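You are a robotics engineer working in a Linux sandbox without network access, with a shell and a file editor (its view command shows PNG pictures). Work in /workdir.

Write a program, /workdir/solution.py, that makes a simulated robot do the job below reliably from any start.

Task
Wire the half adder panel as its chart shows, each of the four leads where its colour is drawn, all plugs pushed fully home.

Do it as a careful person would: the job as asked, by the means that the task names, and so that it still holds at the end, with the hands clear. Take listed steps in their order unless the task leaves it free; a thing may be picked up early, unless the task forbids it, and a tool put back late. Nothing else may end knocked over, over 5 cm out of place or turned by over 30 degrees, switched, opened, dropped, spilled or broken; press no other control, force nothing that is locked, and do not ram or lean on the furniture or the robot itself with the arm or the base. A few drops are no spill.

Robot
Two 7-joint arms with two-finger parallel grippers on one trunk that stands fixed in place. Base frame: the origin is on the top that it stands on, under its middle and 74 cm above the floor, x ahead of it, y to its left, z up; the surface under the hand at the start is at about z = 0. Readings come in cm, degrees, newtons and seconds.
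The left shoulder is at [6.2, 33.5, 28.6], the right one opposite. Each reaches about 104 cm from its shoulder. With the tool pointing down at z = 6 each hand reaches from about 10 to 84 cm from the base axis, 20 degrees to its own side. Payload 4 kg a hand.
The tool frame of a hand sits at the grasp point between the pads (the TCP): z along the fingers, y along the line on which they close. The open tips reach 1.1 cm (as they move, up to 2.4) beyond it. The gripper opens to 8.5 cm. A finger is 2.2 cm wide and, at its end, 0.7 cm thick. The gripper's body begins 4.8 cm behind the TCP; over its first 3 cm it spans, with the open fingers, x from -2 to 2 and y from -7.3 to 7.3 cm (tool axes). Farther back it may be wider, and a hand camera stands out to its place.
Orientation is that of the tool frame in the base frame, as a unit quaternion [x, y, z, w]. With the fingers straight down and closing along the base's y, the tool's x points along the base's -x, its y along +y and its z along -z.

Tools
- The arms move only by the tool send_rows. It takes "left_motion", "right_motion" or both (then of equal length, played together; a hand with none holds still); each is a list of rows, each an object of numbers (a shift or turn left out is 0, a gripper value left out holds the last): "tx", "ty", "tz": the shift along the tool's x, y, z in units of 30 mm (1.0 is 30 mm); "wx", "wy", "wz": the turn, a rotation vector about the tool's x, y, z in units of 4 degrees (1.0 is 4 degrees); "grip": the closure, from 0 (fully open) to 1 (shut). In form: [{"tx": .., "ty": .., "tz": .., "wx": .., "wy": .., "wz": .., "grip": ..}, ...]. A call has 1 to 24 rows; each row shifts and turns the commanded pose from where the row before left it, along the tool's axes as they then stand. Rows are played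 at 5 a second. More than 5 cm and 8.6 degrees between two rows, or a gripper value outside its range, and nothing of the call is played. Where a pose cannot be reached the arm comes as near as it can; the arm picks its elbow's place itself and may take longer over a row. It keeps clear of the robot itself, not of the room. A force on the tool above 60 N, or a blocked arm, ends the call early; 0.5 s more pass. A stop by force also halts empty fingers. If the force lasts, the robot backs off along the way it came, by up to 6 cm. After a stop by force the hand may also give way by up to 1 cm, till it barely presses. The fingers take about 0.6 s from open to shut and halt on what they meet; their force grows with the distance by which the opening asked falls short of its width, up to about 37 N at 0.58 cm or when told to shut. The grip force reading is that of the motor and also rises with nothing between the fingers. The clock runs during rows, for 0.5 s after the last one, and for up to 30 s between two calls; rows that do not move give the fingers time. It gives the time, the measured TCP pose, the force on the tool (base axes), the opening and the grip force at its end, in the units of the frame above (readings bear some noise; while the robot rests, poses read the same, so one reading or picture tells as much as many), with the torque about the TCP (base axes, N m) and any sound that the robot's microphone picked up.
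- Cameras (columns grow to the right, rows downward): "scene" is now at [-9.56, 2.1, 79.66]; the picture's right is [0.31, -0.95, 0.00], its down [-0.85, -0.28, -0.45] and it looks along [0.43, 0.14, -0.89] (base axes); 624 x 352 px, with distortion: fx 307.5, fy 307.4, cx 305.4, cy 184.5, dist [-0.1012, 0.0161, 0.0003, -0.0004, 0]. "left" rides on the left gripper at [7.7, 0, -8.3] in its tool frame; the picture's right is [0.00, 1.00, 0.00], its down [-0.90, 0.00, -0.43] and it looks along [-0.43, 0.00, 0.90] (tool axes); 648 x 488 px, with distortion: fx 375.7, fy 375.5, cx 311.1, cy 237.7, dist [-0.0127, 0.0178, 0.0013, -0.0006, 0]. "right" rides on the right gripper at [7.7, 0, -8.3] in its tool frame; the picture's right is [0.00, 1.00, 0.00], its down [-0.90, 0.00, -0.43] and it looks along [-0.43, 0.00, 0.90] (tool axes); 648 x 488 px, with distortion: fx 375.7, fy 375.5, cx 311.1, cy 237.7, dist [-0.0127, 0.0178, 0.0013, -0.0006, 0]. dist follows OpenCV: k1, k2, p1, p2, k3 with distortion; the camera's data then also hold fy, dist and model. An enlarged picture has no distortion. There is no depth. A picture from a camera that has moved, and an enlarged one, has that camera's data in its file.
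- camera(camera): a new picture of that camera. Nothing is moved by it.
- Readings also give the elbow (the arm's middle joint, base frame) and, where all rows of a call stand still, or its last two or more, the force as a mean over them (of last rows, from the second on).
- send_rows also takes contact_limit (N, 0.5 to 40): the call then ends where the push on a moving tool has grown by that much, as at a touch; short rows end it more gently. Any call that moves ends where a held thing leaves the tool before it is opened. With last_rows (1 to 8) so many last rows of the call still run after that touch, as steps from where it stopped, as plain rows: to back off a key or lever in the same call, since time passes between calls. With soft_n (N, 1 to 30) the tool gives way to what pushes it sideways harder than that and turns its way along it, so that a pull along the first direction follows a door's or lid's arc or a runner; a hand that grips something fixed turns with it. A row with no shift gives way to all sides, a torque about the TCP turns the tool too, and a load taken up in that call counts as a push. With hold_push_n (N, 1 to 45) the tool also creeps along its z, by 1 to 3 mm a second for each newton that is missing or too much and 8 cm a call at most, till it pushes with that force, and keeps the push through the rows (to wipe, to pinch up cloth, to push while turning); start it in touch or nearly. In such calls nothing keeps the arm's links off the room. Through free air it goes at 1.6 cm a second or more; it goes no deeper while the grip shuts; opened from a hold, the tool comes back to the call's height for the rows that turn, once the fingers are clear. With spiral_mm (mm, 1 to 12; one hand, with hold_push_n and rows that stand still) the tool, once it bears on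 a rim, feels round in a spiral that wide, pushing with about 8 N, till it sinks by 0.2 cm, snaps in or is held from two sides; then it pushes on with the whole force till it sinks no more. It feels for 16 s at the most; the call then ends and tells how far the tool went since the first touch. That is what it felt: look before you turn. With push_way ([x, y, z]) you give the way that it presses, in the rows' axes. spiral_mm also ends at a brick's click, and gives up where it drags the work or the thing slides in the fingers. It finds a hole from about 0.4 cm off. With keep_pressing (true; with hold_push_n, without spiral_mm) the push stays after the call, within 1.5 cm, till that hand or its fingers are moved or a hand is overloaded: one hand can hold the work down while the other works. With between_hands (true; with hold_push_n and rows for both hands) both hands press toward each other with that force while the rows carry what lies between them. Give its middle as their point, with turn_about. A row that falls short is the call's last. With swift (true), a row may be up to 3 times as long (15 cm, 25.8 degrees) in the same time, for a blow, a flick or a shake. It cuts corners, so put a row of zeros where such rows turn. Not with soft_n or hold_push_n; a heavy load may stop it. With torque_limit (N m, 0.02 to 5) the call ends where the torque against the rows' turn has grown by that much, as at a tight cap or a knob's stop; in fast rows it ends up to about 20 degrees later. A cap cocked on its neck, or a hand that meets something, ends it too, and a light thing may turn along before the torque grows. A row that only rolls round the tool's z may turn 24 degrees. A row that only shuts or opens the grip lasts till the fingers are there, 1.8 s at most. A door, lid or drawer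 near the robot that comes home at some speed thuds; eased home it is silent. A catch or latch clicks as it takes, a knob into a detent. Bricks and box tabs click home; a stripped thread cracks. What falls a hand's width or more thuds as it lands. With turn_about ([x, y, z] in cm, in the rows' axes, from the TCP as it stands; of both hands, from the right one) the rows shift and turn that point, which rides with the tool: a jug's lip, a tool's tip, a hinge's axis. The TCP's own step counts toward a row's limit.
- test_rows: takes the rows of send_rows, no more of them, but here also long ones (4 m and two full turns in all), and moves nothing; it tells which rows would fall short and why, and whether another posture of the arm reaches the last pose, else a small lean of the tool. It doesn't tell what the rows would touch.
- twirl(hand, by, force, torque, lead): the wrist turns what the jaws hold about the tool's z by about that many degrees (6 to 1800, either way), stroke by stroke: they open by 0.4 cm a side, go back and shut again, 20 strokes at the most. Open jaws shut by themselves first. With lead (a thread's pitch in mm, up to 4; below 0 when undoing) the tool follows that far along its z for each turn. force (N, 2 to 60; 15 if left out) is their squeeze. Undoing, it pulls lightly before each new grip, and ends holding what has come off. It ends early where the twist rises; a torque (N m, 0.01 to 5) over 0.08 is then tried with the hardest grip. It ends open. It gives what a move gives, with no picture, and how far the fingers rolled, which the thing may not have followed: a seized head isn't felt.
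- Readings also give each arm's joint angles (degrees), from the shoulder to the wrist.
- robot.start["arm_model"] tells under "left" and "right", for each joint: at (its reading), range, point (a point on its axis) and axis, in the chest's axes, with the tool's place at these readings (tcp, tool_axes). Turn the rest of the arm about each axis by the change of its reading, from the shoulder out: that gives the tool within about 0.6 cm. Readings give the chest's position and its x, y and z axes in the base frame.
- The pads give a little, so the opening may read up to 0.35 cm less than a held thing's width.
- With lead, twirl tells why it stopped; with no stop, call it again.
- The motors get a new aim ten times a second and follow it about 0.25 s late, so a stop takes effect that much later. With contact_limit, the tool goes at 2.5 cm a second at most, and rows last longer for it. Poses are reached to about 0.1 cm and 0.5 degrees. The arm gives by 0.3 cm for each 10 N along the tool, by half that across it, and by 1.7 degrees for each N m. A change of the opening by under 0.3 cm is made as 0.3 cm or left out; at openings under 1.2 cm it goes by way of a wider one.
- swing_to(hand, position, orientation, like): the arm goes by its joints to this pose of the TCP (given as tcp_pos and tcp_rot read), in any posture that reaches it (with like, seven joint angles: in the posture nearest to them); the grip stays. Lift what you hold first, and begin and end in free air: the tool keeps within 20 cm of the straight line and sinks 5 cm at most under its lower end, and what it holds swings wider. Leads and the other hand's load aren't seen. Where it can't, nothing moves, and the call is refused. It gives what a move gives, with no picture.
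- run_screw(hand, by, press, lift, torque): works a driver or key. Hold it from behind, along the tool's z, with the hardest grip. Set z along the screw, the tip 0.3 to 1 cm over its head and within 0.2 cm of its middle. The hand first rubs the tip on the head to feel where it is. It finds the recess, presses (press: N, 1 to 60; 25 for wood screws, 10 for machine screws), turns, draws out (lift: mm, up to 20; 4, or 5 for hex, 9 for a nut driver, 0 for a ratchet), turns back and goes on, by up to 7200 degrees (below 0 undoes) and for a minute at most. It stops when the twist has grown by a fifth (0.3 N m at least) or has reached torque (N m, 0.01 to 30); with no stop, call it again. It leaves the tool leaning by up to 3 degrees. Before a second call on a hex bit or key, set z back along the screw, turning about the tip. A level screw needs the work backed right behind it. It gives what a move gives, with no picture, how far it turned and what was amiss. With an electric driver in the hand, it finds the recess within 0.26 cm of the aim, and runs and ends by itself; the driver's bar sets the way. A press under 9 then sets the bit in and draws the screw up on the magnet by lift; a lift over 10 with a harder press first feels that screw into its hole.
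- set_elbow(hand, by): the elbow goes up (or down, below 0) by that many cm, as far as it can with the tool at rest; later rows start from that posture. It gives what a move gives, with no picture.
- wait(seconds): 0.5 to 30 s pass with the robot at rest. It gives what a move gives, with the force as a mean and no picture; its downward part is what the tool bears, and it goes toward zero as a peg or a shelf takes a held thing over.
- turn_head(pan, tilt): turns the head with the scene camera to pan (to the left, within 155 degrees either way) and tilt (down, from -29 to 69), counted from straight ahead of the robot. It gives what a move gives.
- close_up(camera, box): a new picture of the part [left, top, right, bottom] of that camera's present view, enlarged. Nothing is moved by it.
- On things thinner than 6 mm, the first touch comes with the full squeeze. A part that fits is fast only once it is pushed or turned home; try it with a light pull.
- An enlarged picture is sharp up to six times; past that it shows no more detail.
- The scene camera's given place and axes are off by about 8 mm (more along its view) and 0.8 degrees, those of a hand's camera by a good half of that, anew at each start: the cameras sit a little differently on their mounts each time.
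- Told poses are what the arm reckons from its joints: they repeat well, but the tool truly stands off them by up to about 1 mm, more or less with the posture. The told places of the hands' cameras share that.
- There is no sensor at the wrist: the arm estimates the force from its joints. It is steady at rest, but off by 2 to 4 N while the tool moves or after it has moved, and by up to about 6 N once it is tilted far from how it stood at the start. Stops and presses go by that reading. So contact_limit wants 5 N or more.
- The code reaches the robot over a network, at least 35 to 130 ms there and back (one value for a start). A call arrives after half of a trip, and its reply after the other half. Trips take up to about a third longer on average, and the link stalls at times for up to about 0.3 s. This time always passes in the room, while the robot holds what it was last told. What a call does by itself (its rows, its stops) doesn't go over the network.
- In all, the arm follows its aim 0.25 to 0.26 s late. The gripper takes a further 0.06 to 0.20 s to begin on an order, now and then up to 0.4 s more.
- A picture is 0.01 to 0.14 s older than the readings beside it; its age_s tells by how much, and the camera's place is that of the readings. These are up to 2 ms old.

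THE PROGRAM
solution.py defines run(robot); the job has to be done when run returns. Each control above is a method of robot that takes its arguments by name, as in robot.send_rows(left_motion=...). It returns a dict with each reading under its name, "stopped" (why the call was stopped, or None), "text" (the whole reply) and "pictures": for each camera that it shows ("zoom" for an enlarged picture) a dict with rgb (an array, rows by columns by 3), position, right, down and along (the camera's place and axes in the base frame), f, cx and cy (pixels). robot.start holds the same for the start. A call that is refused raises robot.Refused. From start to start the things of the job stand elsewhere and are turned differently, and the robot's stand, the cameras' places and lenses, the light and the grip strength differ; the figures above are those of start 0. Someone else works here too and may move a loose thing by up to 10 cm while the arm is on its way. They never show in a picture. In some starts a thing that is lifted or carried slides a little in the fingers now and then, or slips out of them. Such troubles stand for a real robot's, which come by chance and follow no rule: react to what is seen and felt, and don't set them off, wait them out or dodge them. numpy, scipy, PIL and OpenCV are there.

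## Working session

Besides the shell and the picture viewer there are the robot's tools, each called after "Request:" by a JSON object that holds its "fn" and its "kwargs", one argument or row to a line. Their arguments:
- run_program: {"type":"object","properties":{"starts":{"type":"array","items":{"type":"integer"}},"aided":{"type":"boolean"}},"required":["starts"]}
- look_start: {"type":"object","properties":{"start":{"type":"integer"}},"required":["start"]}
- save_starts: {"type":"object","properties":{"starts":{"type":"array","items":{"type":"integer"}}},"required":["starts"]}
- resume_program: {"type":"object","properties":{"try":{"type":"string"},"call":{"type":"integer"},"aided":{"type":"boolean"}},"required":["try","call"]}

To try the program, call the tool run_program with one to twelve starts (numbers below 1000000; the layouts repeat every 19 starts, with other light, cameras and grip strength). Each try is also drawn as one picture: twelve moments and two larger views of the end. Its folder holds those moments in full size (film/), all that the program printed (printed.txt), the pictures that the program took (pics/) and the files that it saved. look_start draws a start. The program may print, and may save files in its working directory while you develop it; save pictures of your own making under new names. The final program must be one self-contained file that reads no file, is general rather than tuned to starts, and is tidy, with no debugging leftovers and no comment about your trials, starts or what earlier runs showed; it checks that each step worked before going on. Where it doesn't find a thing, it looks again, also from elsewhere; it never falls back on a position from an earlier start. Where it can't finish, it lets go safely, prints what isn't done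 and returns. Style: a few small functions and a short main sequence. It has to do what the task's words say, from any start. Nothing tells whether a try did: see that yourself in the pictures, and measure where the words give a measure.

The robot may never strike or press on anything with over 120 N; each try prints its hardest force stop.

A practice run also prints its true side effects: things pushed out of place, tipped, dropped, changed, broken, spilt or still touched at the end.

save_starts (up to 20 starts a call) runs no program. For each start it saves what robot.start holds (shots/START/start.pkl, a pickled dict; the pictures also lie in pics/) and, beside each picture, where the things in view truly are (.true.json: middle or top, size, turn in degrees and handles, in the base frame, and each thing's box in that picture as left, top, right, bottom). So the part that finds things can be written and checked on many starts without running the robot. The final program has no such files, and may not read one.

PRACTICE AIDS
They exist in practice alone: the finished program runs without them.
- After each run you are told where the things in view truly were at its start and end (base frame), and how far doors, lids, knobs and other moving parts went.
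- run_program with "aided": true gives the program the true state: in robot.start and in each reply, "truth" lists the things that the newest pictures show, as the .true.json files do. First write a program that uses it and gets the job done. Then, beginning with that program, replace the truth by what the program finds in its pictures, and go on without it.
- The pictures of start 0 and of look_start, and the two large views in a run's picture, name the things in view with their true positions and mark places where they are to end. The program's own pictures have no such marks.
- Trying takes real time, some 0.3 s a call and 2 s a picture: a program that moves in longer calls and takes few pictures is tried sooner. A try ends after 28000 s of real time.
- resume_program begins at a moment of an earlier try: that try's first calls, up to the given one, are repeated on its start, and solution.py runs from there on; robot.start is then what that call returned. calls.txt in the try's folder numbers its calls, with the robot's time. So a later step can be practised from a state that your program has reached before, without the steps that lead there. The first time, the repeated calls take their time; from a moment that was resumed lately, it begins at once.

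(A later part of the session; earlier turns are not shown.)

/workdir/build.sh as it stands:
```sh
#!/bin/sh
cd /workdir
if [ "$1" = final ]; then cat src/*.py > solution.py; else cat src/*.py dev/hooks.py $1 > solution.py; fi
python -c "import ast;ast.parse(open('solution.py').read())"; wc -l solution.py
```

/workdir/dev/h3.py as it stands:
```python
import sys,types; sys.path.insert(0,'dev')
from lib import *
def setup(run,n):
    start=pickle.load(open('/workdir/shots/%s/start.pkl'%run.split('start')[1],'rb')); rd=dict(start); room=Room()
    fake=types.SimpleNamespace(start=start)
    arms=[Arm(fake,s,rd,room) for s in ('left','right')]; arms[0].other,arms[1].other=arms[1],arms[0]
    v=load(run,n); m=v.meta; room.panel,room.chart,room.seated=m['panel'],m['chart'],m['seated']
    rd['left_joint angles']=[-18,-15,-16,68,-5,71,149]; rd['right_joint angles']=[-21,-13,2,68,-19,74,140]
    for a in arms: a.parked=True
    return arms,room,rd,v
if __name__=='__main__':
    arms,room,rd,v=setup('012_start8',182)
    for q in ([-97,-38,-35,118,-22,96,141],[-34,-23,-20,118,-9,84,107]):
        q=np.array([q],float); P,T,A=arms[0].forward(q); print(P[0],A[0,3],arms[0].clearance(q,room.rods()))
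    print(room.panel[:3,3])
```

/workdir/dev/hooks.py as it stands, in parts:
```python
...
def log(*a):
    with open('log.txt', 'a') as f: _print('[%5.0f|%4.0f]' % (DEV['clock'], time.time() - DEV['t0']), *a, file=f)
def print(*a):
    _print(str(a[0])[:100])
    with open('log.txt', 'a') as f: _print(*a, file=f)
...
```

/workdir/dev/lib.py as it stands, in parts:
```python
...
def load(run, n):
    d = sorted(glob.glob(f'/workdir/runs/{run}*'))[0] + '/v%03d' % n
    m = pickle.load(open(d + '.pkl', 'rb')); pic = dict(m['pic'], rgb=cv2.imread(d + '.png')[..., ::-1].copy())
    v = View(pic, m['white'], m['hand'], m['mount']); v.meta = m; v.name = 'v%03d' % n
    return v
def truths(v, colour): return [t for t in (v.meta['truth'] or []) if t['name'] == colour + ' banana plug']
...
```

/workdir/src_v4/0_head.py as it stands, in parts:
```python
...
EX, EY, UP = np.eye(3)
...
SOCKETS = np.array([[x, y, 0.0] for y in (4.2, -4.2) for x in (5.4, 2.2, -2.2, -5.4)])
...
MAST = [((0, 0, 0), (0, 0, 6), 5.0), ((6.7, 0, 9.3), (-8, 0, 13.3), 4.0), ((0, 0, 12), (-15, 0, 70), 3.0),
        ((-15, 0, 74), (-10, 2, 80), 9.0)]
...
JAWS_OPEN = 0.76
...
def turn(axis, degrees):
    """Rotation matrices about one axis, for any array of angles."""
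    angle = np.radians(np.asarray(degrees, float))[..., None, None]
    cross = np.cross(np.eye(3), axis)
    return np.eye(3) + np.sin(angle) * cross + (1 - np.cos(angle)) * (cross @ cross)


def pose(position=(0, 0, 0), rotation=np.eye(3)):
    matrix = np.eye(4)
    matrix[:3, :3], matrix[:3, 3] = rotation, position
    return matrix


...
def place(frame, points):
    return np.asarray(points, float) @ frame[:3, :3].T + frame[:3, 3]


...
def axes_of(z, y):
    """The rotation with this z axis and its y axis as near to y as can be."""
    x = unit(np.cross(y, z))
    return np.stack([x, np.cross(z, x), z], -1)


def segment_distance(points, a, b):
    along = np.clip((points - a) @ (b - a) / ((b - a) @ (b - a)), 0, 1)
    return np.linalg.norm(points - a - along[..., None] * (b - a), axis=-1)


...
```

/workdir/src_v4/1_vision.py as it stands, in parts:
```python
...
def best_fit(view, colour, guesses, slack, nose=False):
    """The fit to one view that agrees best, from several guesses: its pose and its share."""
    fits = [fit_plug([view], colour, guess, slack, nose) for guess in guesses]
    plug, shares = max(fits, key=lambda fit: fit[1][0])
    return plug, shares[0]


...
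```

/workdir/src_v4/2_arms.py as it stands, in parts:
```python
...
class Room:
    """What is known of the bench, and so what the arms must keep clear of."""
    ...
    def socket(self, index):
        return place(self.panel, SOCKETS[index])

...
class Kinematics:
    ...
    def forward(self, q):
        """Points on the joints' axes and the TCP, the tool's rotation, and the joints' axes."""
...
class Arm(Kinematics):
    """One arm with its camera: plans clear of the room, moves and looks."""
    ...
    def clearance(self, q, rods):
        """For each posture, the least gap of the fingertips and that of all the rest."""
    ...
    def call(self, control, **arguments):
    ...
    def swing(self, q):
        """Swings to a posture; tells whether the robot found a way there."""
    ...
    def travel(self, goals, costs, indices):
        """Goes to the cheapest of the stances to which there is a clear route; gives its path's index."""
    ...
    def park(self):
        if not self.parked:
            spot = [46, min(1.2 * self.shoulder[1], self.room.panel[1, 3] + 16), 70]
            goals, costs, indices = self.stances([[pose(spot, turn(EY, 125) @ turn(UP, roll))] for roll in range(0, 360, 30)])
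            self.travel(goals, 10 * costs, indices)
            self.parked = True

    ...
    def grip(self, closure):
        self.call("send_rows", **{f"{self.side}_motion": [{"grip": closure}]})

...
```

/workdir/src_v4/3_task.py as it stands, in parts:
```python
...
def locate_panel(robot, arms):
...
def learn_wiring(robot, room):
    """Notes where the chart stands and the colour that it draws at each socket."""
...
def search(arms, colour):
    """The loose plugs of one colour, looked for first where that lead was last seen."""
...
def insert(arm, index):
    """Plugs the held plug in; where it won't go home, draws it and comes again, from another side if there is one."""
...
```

View /workdir/pics/m.png

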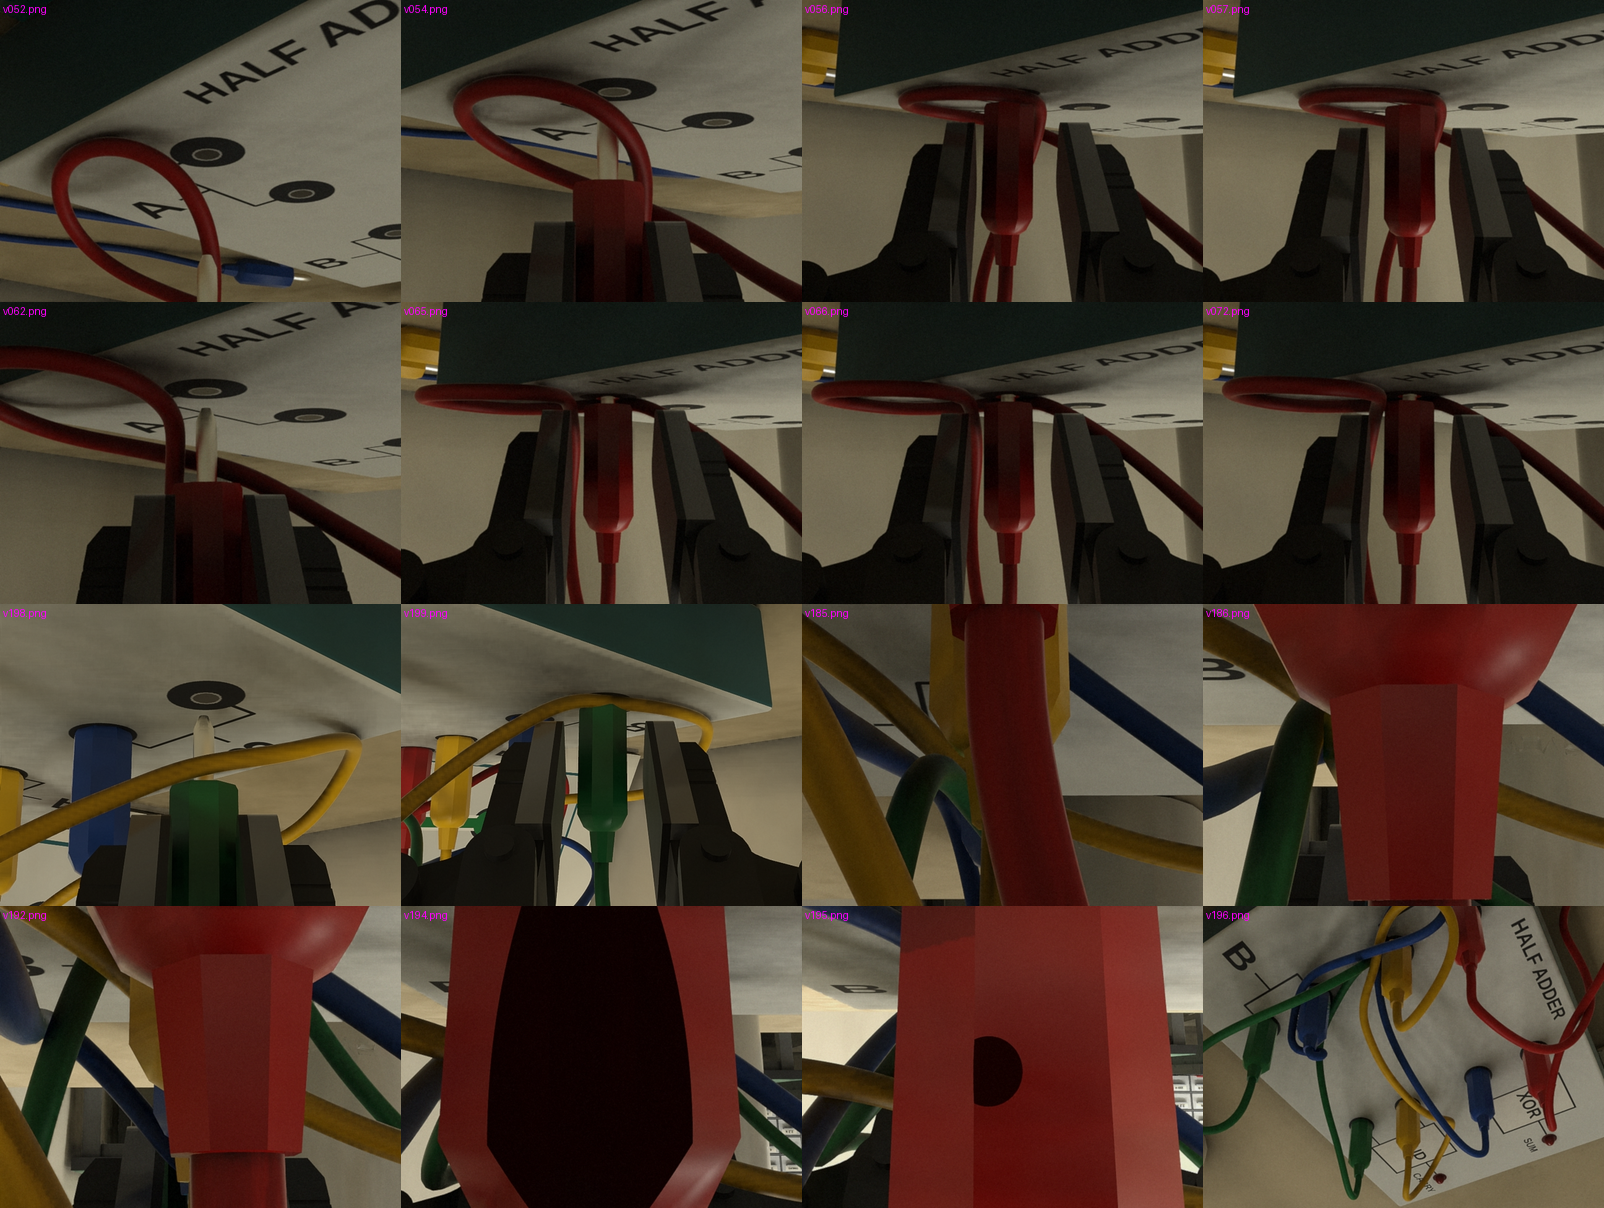

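```bash
cd /workdir && cat > dev/r1.py <<'E'
import sys,re; sys.path.insert(0,'dev')
from h3 import *
for d in sorted(glob.glob('runs/'+sys.argv[1]+'*')):
    run=d.split('/')[-1]; L=open(d+'/log.txt').read().split('\n'); arms,room,rd,v=setup(run,14)
    for i,l in enumerate(L):
        if 'refused' not in l: continue
        a,b=[np.array(x.split(),float) for x in re.findall(r'\[([-\d\. ]+)\]',l)[-2:]]
        side=next((re.search(r'travel (\w+)',m).group(1) for m in L[i:] if 'travel' in m),'right'); arm=arms[side=='right']
        q=np.linspace(a,b,21); P,T,A=arm.forward(q); t=P[:,7]
        dev=segment_distance(t,t[0],t[-1]).max(); sink=min(t[0,2],t[-1,2])-t[:,2].min()
        cl=arm.clearance(q,MAST)[1]
        print(run[4:],l[1:6],side,a.astype(int),b.astype(int),t[0].round(),t[-1].round(),'dev %.0f sink %.0f'%(dev,sink),'cl %.1f %.1f %.1f'%(cl[0],cl.min(),cl[-1]))
E
python dev/r1.py 017
```

```text
start0  1089 right [95 42 -1 94 53 63 50] [ 61  15  -3 129  93   4  81] [23. 17. 15.] [29.  9. 19.] dev 7 sink 0 cl 3.2 3.2 3.2
start13  1088 left [ 30  31  -7 128  86 -36 -30] [ 60  17   2 134  71  14   0] [29. -8. 14.] [33.  3. 14.] dev 2 sink 2 cl 3.2 3.2 3.2
start15   572 right [ 39  63  -2  54 -50  76 -66] [ 57  57   0  59 -37  35  58] [40. 26. 14.] [41. 40. 14.] dev 2 sink 2 cl 3.2 3.2 3.2
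start15  1366 left [  9  26  -6 131 106 -37 -37] [ 41  13 -10 140  73  15 -12] [36.  6. 14.] [34. 10. 14.] dev 1 sink 1 cl 3.2 3.2 3.2
start15  1368 left [ 11  22 -13 135  94 -22 -32] [ 29  24 -31 132  65  36  -6] [36.  6. 13.] [35. 12. 11.] dev 3 sink 1 cl 3.2 3.2 3.2
start15  1368 left [ 11  22 -13 135  94 -22 -32] [ 41  15  -8 136  70   9  -7] [36.  6. 13.] [35.  6. 14.] dev 1 sink 0 cl 3.2 3.2 3.2
start15  1368 left [ 11  22 -13 135  94 -22 -32] [-10  12 -59 135  61  12   6] [36.  6. 13.] [35.  6. 20.] dev 2 sink 0 cl 3.2 3.2 3.2
start15  1551 left [ 32  14 -12 140 103  -9 -36] [ 63  23  -6 137  49  47  -9] [28.  4. 14.] [29. 20. 12.] dev 5 sink 1 cl 3.2 3.2 3.2
start18   459 right [ 66  52  15  77 103 -25 -97] [ 89  46  26  91 105  -8  28] [41. 38. 13.] [31. 36. 14.] dev 1 sink 0 cl 3.2 3.2 3.2
start18   459 right [ 66  52  15  77 103 -25 -97] [61 47 -9 87 98  2 -2] [41. 38. 13.] [35. 37. 15.] dev 1 sink 0 cl 3.2 3.2 3.2
start18   459 right [ 66  52  15  77 103 -25 -97] [  76   49   16   90   30  -16 -113] [41. 38. 13.] [37. 39. 15.] dev 2 sink 0 cl 3.2 3.2 3.2
start18   459 right [ 66  52  15  77 103 -25 -97] [ 61  50   1  88  38 -19 -96] [41. 38. 13.] [40. 38. 16.] dev 1 sink 0 cl 3.2 3.2 3.2
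start18   459 right [ 66  52  15  77 103 -25 -97] [ 63  52  -3  85  23 -16 -75] [41. 38. 13.] [37. 42. 15.] dev 1 sink 0 cl 3.2 3.2 3.2
start18  1261 left [  5  19  -7 131 -38  43 126] [ 38  31 -19 139  37  65  -1] [29. 14. 14.] [22. 36. 15.] dev 11 sink 2 cl 3.2 1.7 3.2
start18  1263 left [-31   6 -47 130 -14  41  90] [ -72  -18 -103  136    4   48   57] [31. 19. 19.] [23. 27. 16.] dev 2 sink 0 cl 3.2 3.2 3.3
start18  1263 left [-31   6 -47 130 -14  41  90] [  8  54 -69 138  45  91 -33] [31. 19. 19.] [22. 35. 14.] dev 11 sink 0 cl 3.2 0.6 3.2
start2   851 left [  70  -14   36  120 -156  -87   43] [ 132  -23   49  120 -167  -97  -14] [25. 35. 31.] [14. 25. 31.] dev 2 sink 0 cl 3.2 3.2 3.2
start2  1086 left [  3  25 -23 128 -29  48 120] [ 60  31   0 135  38  61  11] [22. 11. 14.] [26. 31. 14.] dev 9 sink 3 cl 3.2 3.2 3.2
start2  1088 left [  4  25 -22 127 -25  51 117] [ 26  42 -48 134  49  81 -12] [21. 12. 14.] [27. 30. 14.] dev 12 sink 1 cl 3.2 2.3 3.2
start6  1020 left [ 30  17   7 136 120 -28   4] [ 49  15 -14 137  52  27   4] [31.  9. 13.] [29. 10. 13.] dev 6 sink 0 cl 3.2 3.2 3.2
start6  1020 left [ 30  17   7 136 120 -28   4] [ 50  22 -10 134  71  27   7] [31.  9. 13.] [34.  9. 11.] dev 4 sink 0 cl 3.2 3.2 3.2
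start6  1020 left [ 30  17   7 136 120 -28   4] [ 74  17  10 136  62  26  22] [31.  9. 13.] [32.  8. 14.] dev 5 sink 0 cl 3.2 3.2 3.2
start6  1020 left [ 30  17   7 136 120 -28   4] [ 26  21 -35 134  79  31  19] [31.  9. 13.] [36.  8. 14.] dev 3 sink 0 cl 3.2 3.2 3.2
```

```bash
cd /workdir && cat > dev/x_swing.py <<'E'
def run(robot):
    readings, room = dict(robot.start), Room()
    arms = [Arm(robot, side, readings, room) for side in ("left", "right")]
    arms[0].other, arms[1].other = arms[1], arms[0]
    room.panel = locate_panel(robot, arms)
    for arm in arms: arm.grip(JAWS_OPEN); arm.park()
    learn_wiring(robot, room)
    if room.panel[1,3] > 25:
        C=[(1,[66,52,15,77,103,-25,-97],[61,50,1,88,38,-19,-96]),(1,[66,52,15,77,103,-25,-97],[89,46,26,91,105,-8,28]),(0,[5,19,-7,131,-38,43,126],[38,31,-19,139,37,65,-1]),(0,[-31,6,-47,130,-14,41,90],[8,54,-69,138,45,91,-33])]
    else:
        C=[(0,[30,17,7,136,120,-28,4],[49,15,-14,137,52,27,4]),(0,[30,17,7,136,120,-28,4],[74,17,10,136,62,26,22]),(0,[32,14,-12,140,103,-9,-36],[63,23,-6,137,49,47,-9]),(1,[95,42,-1,94,53,63,50],[61,15,-3,129,93,4,81])]
    for k,a,b in C:
        arm=arms[k]; a,b=np.array(a,float),np.array(b,float)
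        def back():
            arm.other.park(); arm.travel(a[None],np.zeros(1),[0]); log('AT',arm.q,a)
        try:
            back(); ok=arm.swing(b); log('RESULT direct',ok,arm.q,b)
            if ok: continue
            for n in (2,4):
                res=[(arm.swing(q),np.abs(arm.q-q).max().round()) for q in np.linspace(a,b,n+1)[1:]]; log('RESULT split',n,res,arm.q,b)
                if all(r for r,_ in res): break
                back()
            ok=arm.swing(a); log('RESULT reverse',ok,arm.q,a)
            back()
            P,T,_=arm.forward(b)
            try:
                arm.call('swing_to',hand=arm.side,position=P[7].tolist(),orientation=Rotation.from_matrix(T).as_quat().tolist()); log('RESULT nolike',arm.q,b)
            except Setback: log('RESULT nolike refused')
        except Setback as e: log('RESULT setback',e)
E
./build.sh dev/x_swing.py
```

```text
1493 solution.py
```

Request:
{"fn": "run_program", "kwargs": {
  "starts": [6,18],
  "aided": true
}}

```text
start 6: the program ran to its end; ended at 62 s after 18 calls; force stops 0; side effects: none; picture: runs/018_start6/film.png
truly, at the start (base frame, cm): red patch lead middle [41.3, -5.4, 0.3]; red banana plug middle [32.5, -3.3, 0.6], turned -87.0 degrees; red banana plug middle [32.7, -7.3, 0.6], turned -87.0 degrees; yellow patch lead middle [25.8, 20.8, 2.0]; yellow banana plug middle [15.7, 18.6, 0.6], turned -66.0 degrees; yellow banana plug middle [17.3, 15.0, 0.6], turned -66.0 degrees; blue patch lead middle [27.4, 27.1, 0.3]; blue banana plug middle [16.6, 28.2, 0.6], turned -85.0 degrees; blue banana plug middle [16.9, 24.2, 0.6], turned -85.0 degrees; green patch lead middle [32.4, -10.3, 0.3]; green banana plug middle [23.0, -4.4, 0.6], turned -104.0 degrees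; green banana plug middle [22.0, -8.3, 0.6], turned -104.0 degrees; half adder chart middle [55.5, 14.6, 13.3], turned -91.0 degrees; iron core middle [43.5, -29.0, 3.5], turned -85.0 degrees; blue coil middle [27.0, -30.4, 2.3], turned -95.0 degrees; thumb nut middle [35.5, -33.0, 0.8], turned 90.0 degrees
truly, at the end (base frame, cm): red patch lead middle [41.3, -5.4, 0.3]; red banana plug middle [32.5, -3.3, 0.6], turned -87.0 degrees; red banana plug middle [32.7, -7.3, 0.6], turned -87.0 degrees; yellow patch lead middle [25.8, 20.8, 2.0]; yellow banana plug middle [15.7, 18.6, 0.6], turned -66.0 degrees; yellow banana plug middle [17.3, 15.0, 0.6], turned -66.0 degrees; blue patch lead middle [27.4, 27.1, 0.3]; blue banana plug middle [16.6, 28.2, 0.6], turned -85.0 degrees; blue banana plug middle [16.9, 24.2, 0.6], turned -85.0 degrees; green patch lead middle [32.4, -10.3, 0.3]; green banana plug middle [23.0, -4.4, 0.6], turned -104.0 degrees; green banana plug middle [22.0, -8.3, 0.6], turned -104.0 degrees

start 18: the program ran to its end; ended at 88 s after 22 calls; force stops 0; side effects: none; picture: runs/018_start18/film.png
truly, at the start (base frame, cm): red patch lead middle [19.2, 17.8, 0.3]; red banana plug middle [11.4, 25.6, 0.6], turned -119.0 degrees; red banana plug middle [9.5, 22.1, 0.6], turned -119.0 degrees; yellow patch lead middle [39.9, 47.4, 2.3]; yellow banana plug middle [29.8, 50.2, 0.6], turned -84.0 degrees; yellow banana plug middle [30.2, 46.3, 0.6], turned -84.0 degrees; blue patch lead middle [28.2, 50.6, 0.3]; green patch lead middle [30.8, 0.1, 0.3]; green banana plug middle [20.7, 4.2, 0.6], turned -102.0 degrees; green banana plug middle [19.9, 0.3, 0.6], turned -102.0 degrees; half adder chart middle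 [53.1, 36.8, 13.3], turned -82.0 degrees; iron core middle [38.5, -9.0, 3.5], turned -85.0 degrees; thumb nut middle [30.5, -13.0, 0.8], turned 90.0 degrees; blue coil middle [22.0, -10.4, 2.3], turned -95.0 degrees; transformer leaflet middle [57.9, -27.0, 13.3], turned -90.0 degrees; clamp bar middle [42.5, -27.0, 0.6], turned -88.0 degrees
truly, at the end (base frame, cm): red patch lead middle [19.2, 17.8, 0.3]; red banana plug middle [11.4, 25.6, 0.6], turned -119.0 degrees; red banana plug middle [9.5, 22.1, 0.6], turned -119.0 degrees; yellow patch lead middle [39.9, 47.4, 2.3]; yellow banana plug middle [29.8, 50.2, 0.6], turned -84.0 degrees; yellow banana plug middle [30.2, 46.3, 0.6], turned -84.0 degrees; blue patch lead middle [28.2, 50.6, 0.3]; green patch lead middle [30.8, 0.1, 0.3]; green banana plug middle [20.7, 4.2, 0.6], turned -102.0 degrees; green banana plug middle [19.9, 0.3, 0.6], turned -102.0 degrees; half adder chart middle [53.1, 36.8, 13.3], turned -82.0 degrees
```

```bash
cd /workdir && grep -hE "RESULT|AT " runs/018_start*/log.txt | sed 's/np.float64//g' | cut -c1-220
```

```text
[   31|  24] AT [ 66.   51.9  15.   77.2 102.5 -24.9 -96.6] [ 66.  52.  15.  77. 103. -25. -97.]
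[   35|  26] RESULT direct True [ 59.7  50.1  -1.3  88.1  34.7 -18.6 -91.5] [ 61.  50.   1.  88.  38. -19. -96.]
[   39|  29] AT [ 66.5  52.1  15.8  77.2 101.9 -25.2 -96.5] [ 66.  52.  15.  77. 103. -25. -97.]
[   46|  33] RESULT direct True [ 88.8  45.9  25.5  91.  107.   -7.7  26.2] [ 89.  46.  26.  91. 105.  -8.  28.]
[   68|  45] AT [  4.5  19.2  -7.6 130.9 -37.7  43.  125.6] [  5.  19.  -7. 131. -38.  43. 126.]
[   75|  50] RESULT direct True [ 38.6  30.5 -18.  139.2  36.9  64.5  -0.5] [ 38.  31. -19. 139.  37.  65.  -1.]
[   81|  54] AT [-29.4   6.  -45.3 129.9 -14.2  41.1  90.2] [-31.   6. -47. 130. -14.  41.  90.]
[   88|  58] RESULT direct True [  8.9  51.7 -66.3 137.9  44.8  88.9 -30.4] [  8.  54. -69. 138.  45.  91. -33.]
[   28|  26] AT [ 30.   17.    6.7 136.  120.1 -27.8   3.7] [ 30.  17.   7. 136. 120. -28.   4.]
[   32|  29] RESULT direct True [ 46.8  15.2 -16.4 136.9  52.7  27.3   3.3] [ 49.  15. -14. 137.  52.  27.   4.]
[   37|  32] AT [ 29.   17.    5.8 136.2 119.6 -27.5   4.3] [ 30.  17.   7. 136. 120. -28.   4.]
[   40|  34] RESULT direct True [ 72.5  17.    7.9 135.9  62.7  26.8  21.2] [ 74.  17.  10. 136.  62.  26.  22.]
[   44|  36] AT [ 32.4  14.  -11.8 140.1 101.6  -8.8 -34.9] [ 32.  14. -12. 140. 103.  -9. -36.]
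[   48|  39] RESULT direct True [ 62.1  23.1  -7.1 137.   49.2  47.4  -9.3] [ 63.  23.  -6. 137.  49.  47.  -9.]
[   62|  57] RESULT setback the right arm has no clear way
```

```bash
cd /workdir && cat > dev/k15.py <<'E'
import sys,re; sys.path.insert(0,'dev')
from lib import *
W='red yellow blue green red blue yellow green'.split()
def ro(view,colour,socket,slack,rolls,nose=False):
    facing = axes_of(-UP, np.cross(socket - view.eye, UP))
    guesses = [pose(socket + rise * UP, facing@turn(UP,r)) for rise in (0, 0.4) for r in rolls]
    plug, share = best_fit(view, colour, guesses, slack,nose)
    return plug[2, 3] - socket[2] if share > (0.2 if nose else 0.35) else np.nan
def levelled(rises):
    basis = np.c_[SOCKETS[:, :2] / 10, np.ones(8)]
    fit = least_squares(lambda x: np.append(np.nan_to_num(rises - basis @ x), x * [0.2, 0.2, 0.03]), np.zeros(3), loss="soft_l1", f_scale=0.015)
    return rises - basis @ fit.x
S={0:198,13:209,15:239,18:198,2:173,6:202}
for k in (dict(slack=(0.02, 0.1, 0.5, 1.5, 1, 1, 0.03),rolls=(0,)),dict(slack=(0.02, 0.1, 0.5, 1, 1, 20, 0.02),rolls=(0,22)),dict(slack=(0.02, 0.1, 0.5, 0.5, 0.3, 20, 0.01),rolls=(0,22))):
    print(k)
    for s,n in S.items():
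        V=[load('017_start%d/'%s if 0 else '017_start%d'%s,n-j) for j in range(3)]
        R=np.array([levelled(np.array([ro(v,W[i],place(v.meta['panel'],SOCKETS[i]),**k) for i in range(8)])) for v in V])
        T=[min((t for t in truths(V[0],W[i])),key=lambda t:np.linalg.norm(t['centre']-place(V[0].meta['panel'],SOCKETS[i])))['centre'][2] for i in range(8)]
        print(s,np.nanmedian(R,0).round(2),np.nonzero(np.array(T)>4.55)[0],np.isnan(R).sum(),'sd %.3f'%np.nanmedian(np.nanstd(R,0)))
E
sed -i "s#f'/workdir/runs/{run}\*'))\[0\]#f'/workdir/runs/{run}*'), key=len)[0]#" dev/lib.py; python dev/k15.py
```

```text
{'slack': (0.02, 0.1, 0.5, 1.5, 1, 1, 0.03), 'rolls': (0,)}
0 [-0.   -0.    0.01 -0.    0.04 -0.03 -0.    0.01] [4] 0 sd 0.009
13 [ 0.01  0.02 -0.01 -0.01  0.   -0.02 -0.    0.06] [7] 0 sd 0.005
15 [-0.01  0.01  0.06 -0.01  0.    0.   -0.01  0.01] [2] 0 sd 0.004
18 [-0.   -0.    0.01 -0.    0.   -0.02 -0.    0.  ] [] 1 sd 0.008
2 [-0.01 -0.01  0.02  0.    0.04 -0.01  0.   -0.01] [4] 0 sd 0.011
6 [ 0.01 -0.   -0.03  0.01  0.   -0.02  0.    0.01] [] 0 sd 0.009
{'slack': (0.02, 0.1, 0.5, 1, 1, 20, 0.02), 'rolls': (0, 22)}
0 [-0.    0.   -0.01  0.01  0.04 -0.02 -0.02  0.01] [4] 0 sd 0.011
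13 [ 0.    0.02 -0.   -0.02  0.   -0.02 -0.01  0.04] [7] 0 sd 0.013
15 [ 0.   -0.    0.06 -0.02  0.   -0.   -0.01  0.01] [2] 0 sd 0.007
18 [-0.    0.   -0.01  0.    0.01 -0.01 -0.01  0.01] [] 1 sd 0.013
2 [-0.01 -0.    0.05  0.    0.06 -0.01 -0.01 -0.  ] [4] 0 sd 0.009
6 [ 0.01 -0.   -0.01  0.03  0.01 -0.04  0.03 -0.02] [] 0 sd 0.010
{'slack': (0.02, 0.1, 0.5, 0.5, 0.3, 20, 0.01), 'rolls': (0, 22)}
0 [ 0.   -0.   -0.01  0.01  0.05 -0.02 -0.02  0.01] [4] 0 sd 0.005
13 [ 0.    0.01  0.   -0.01  0.   -0.01 -0.01  0.04] [7] 0 sd 0.009
15 [ 0.01 -0.01  0.05 -0.02  0.   -0.01 -0.01  0.01] [2] 0 sd 0.009
18 [ 0.01  0.01 -0.03 -0.01 -0.   -0.01  0.01  0.01] [] 1 sd 0.010
2 [-0.03  0.01  0.05 -0.    0.04 -0.01 -0.02 -0.  ] [4] 0 sd 0.010
6 [ 0.01 -0.   -0.02  0.02  0.01 -0.01  0.02 -0.02] [] 0 sd 0.011
```

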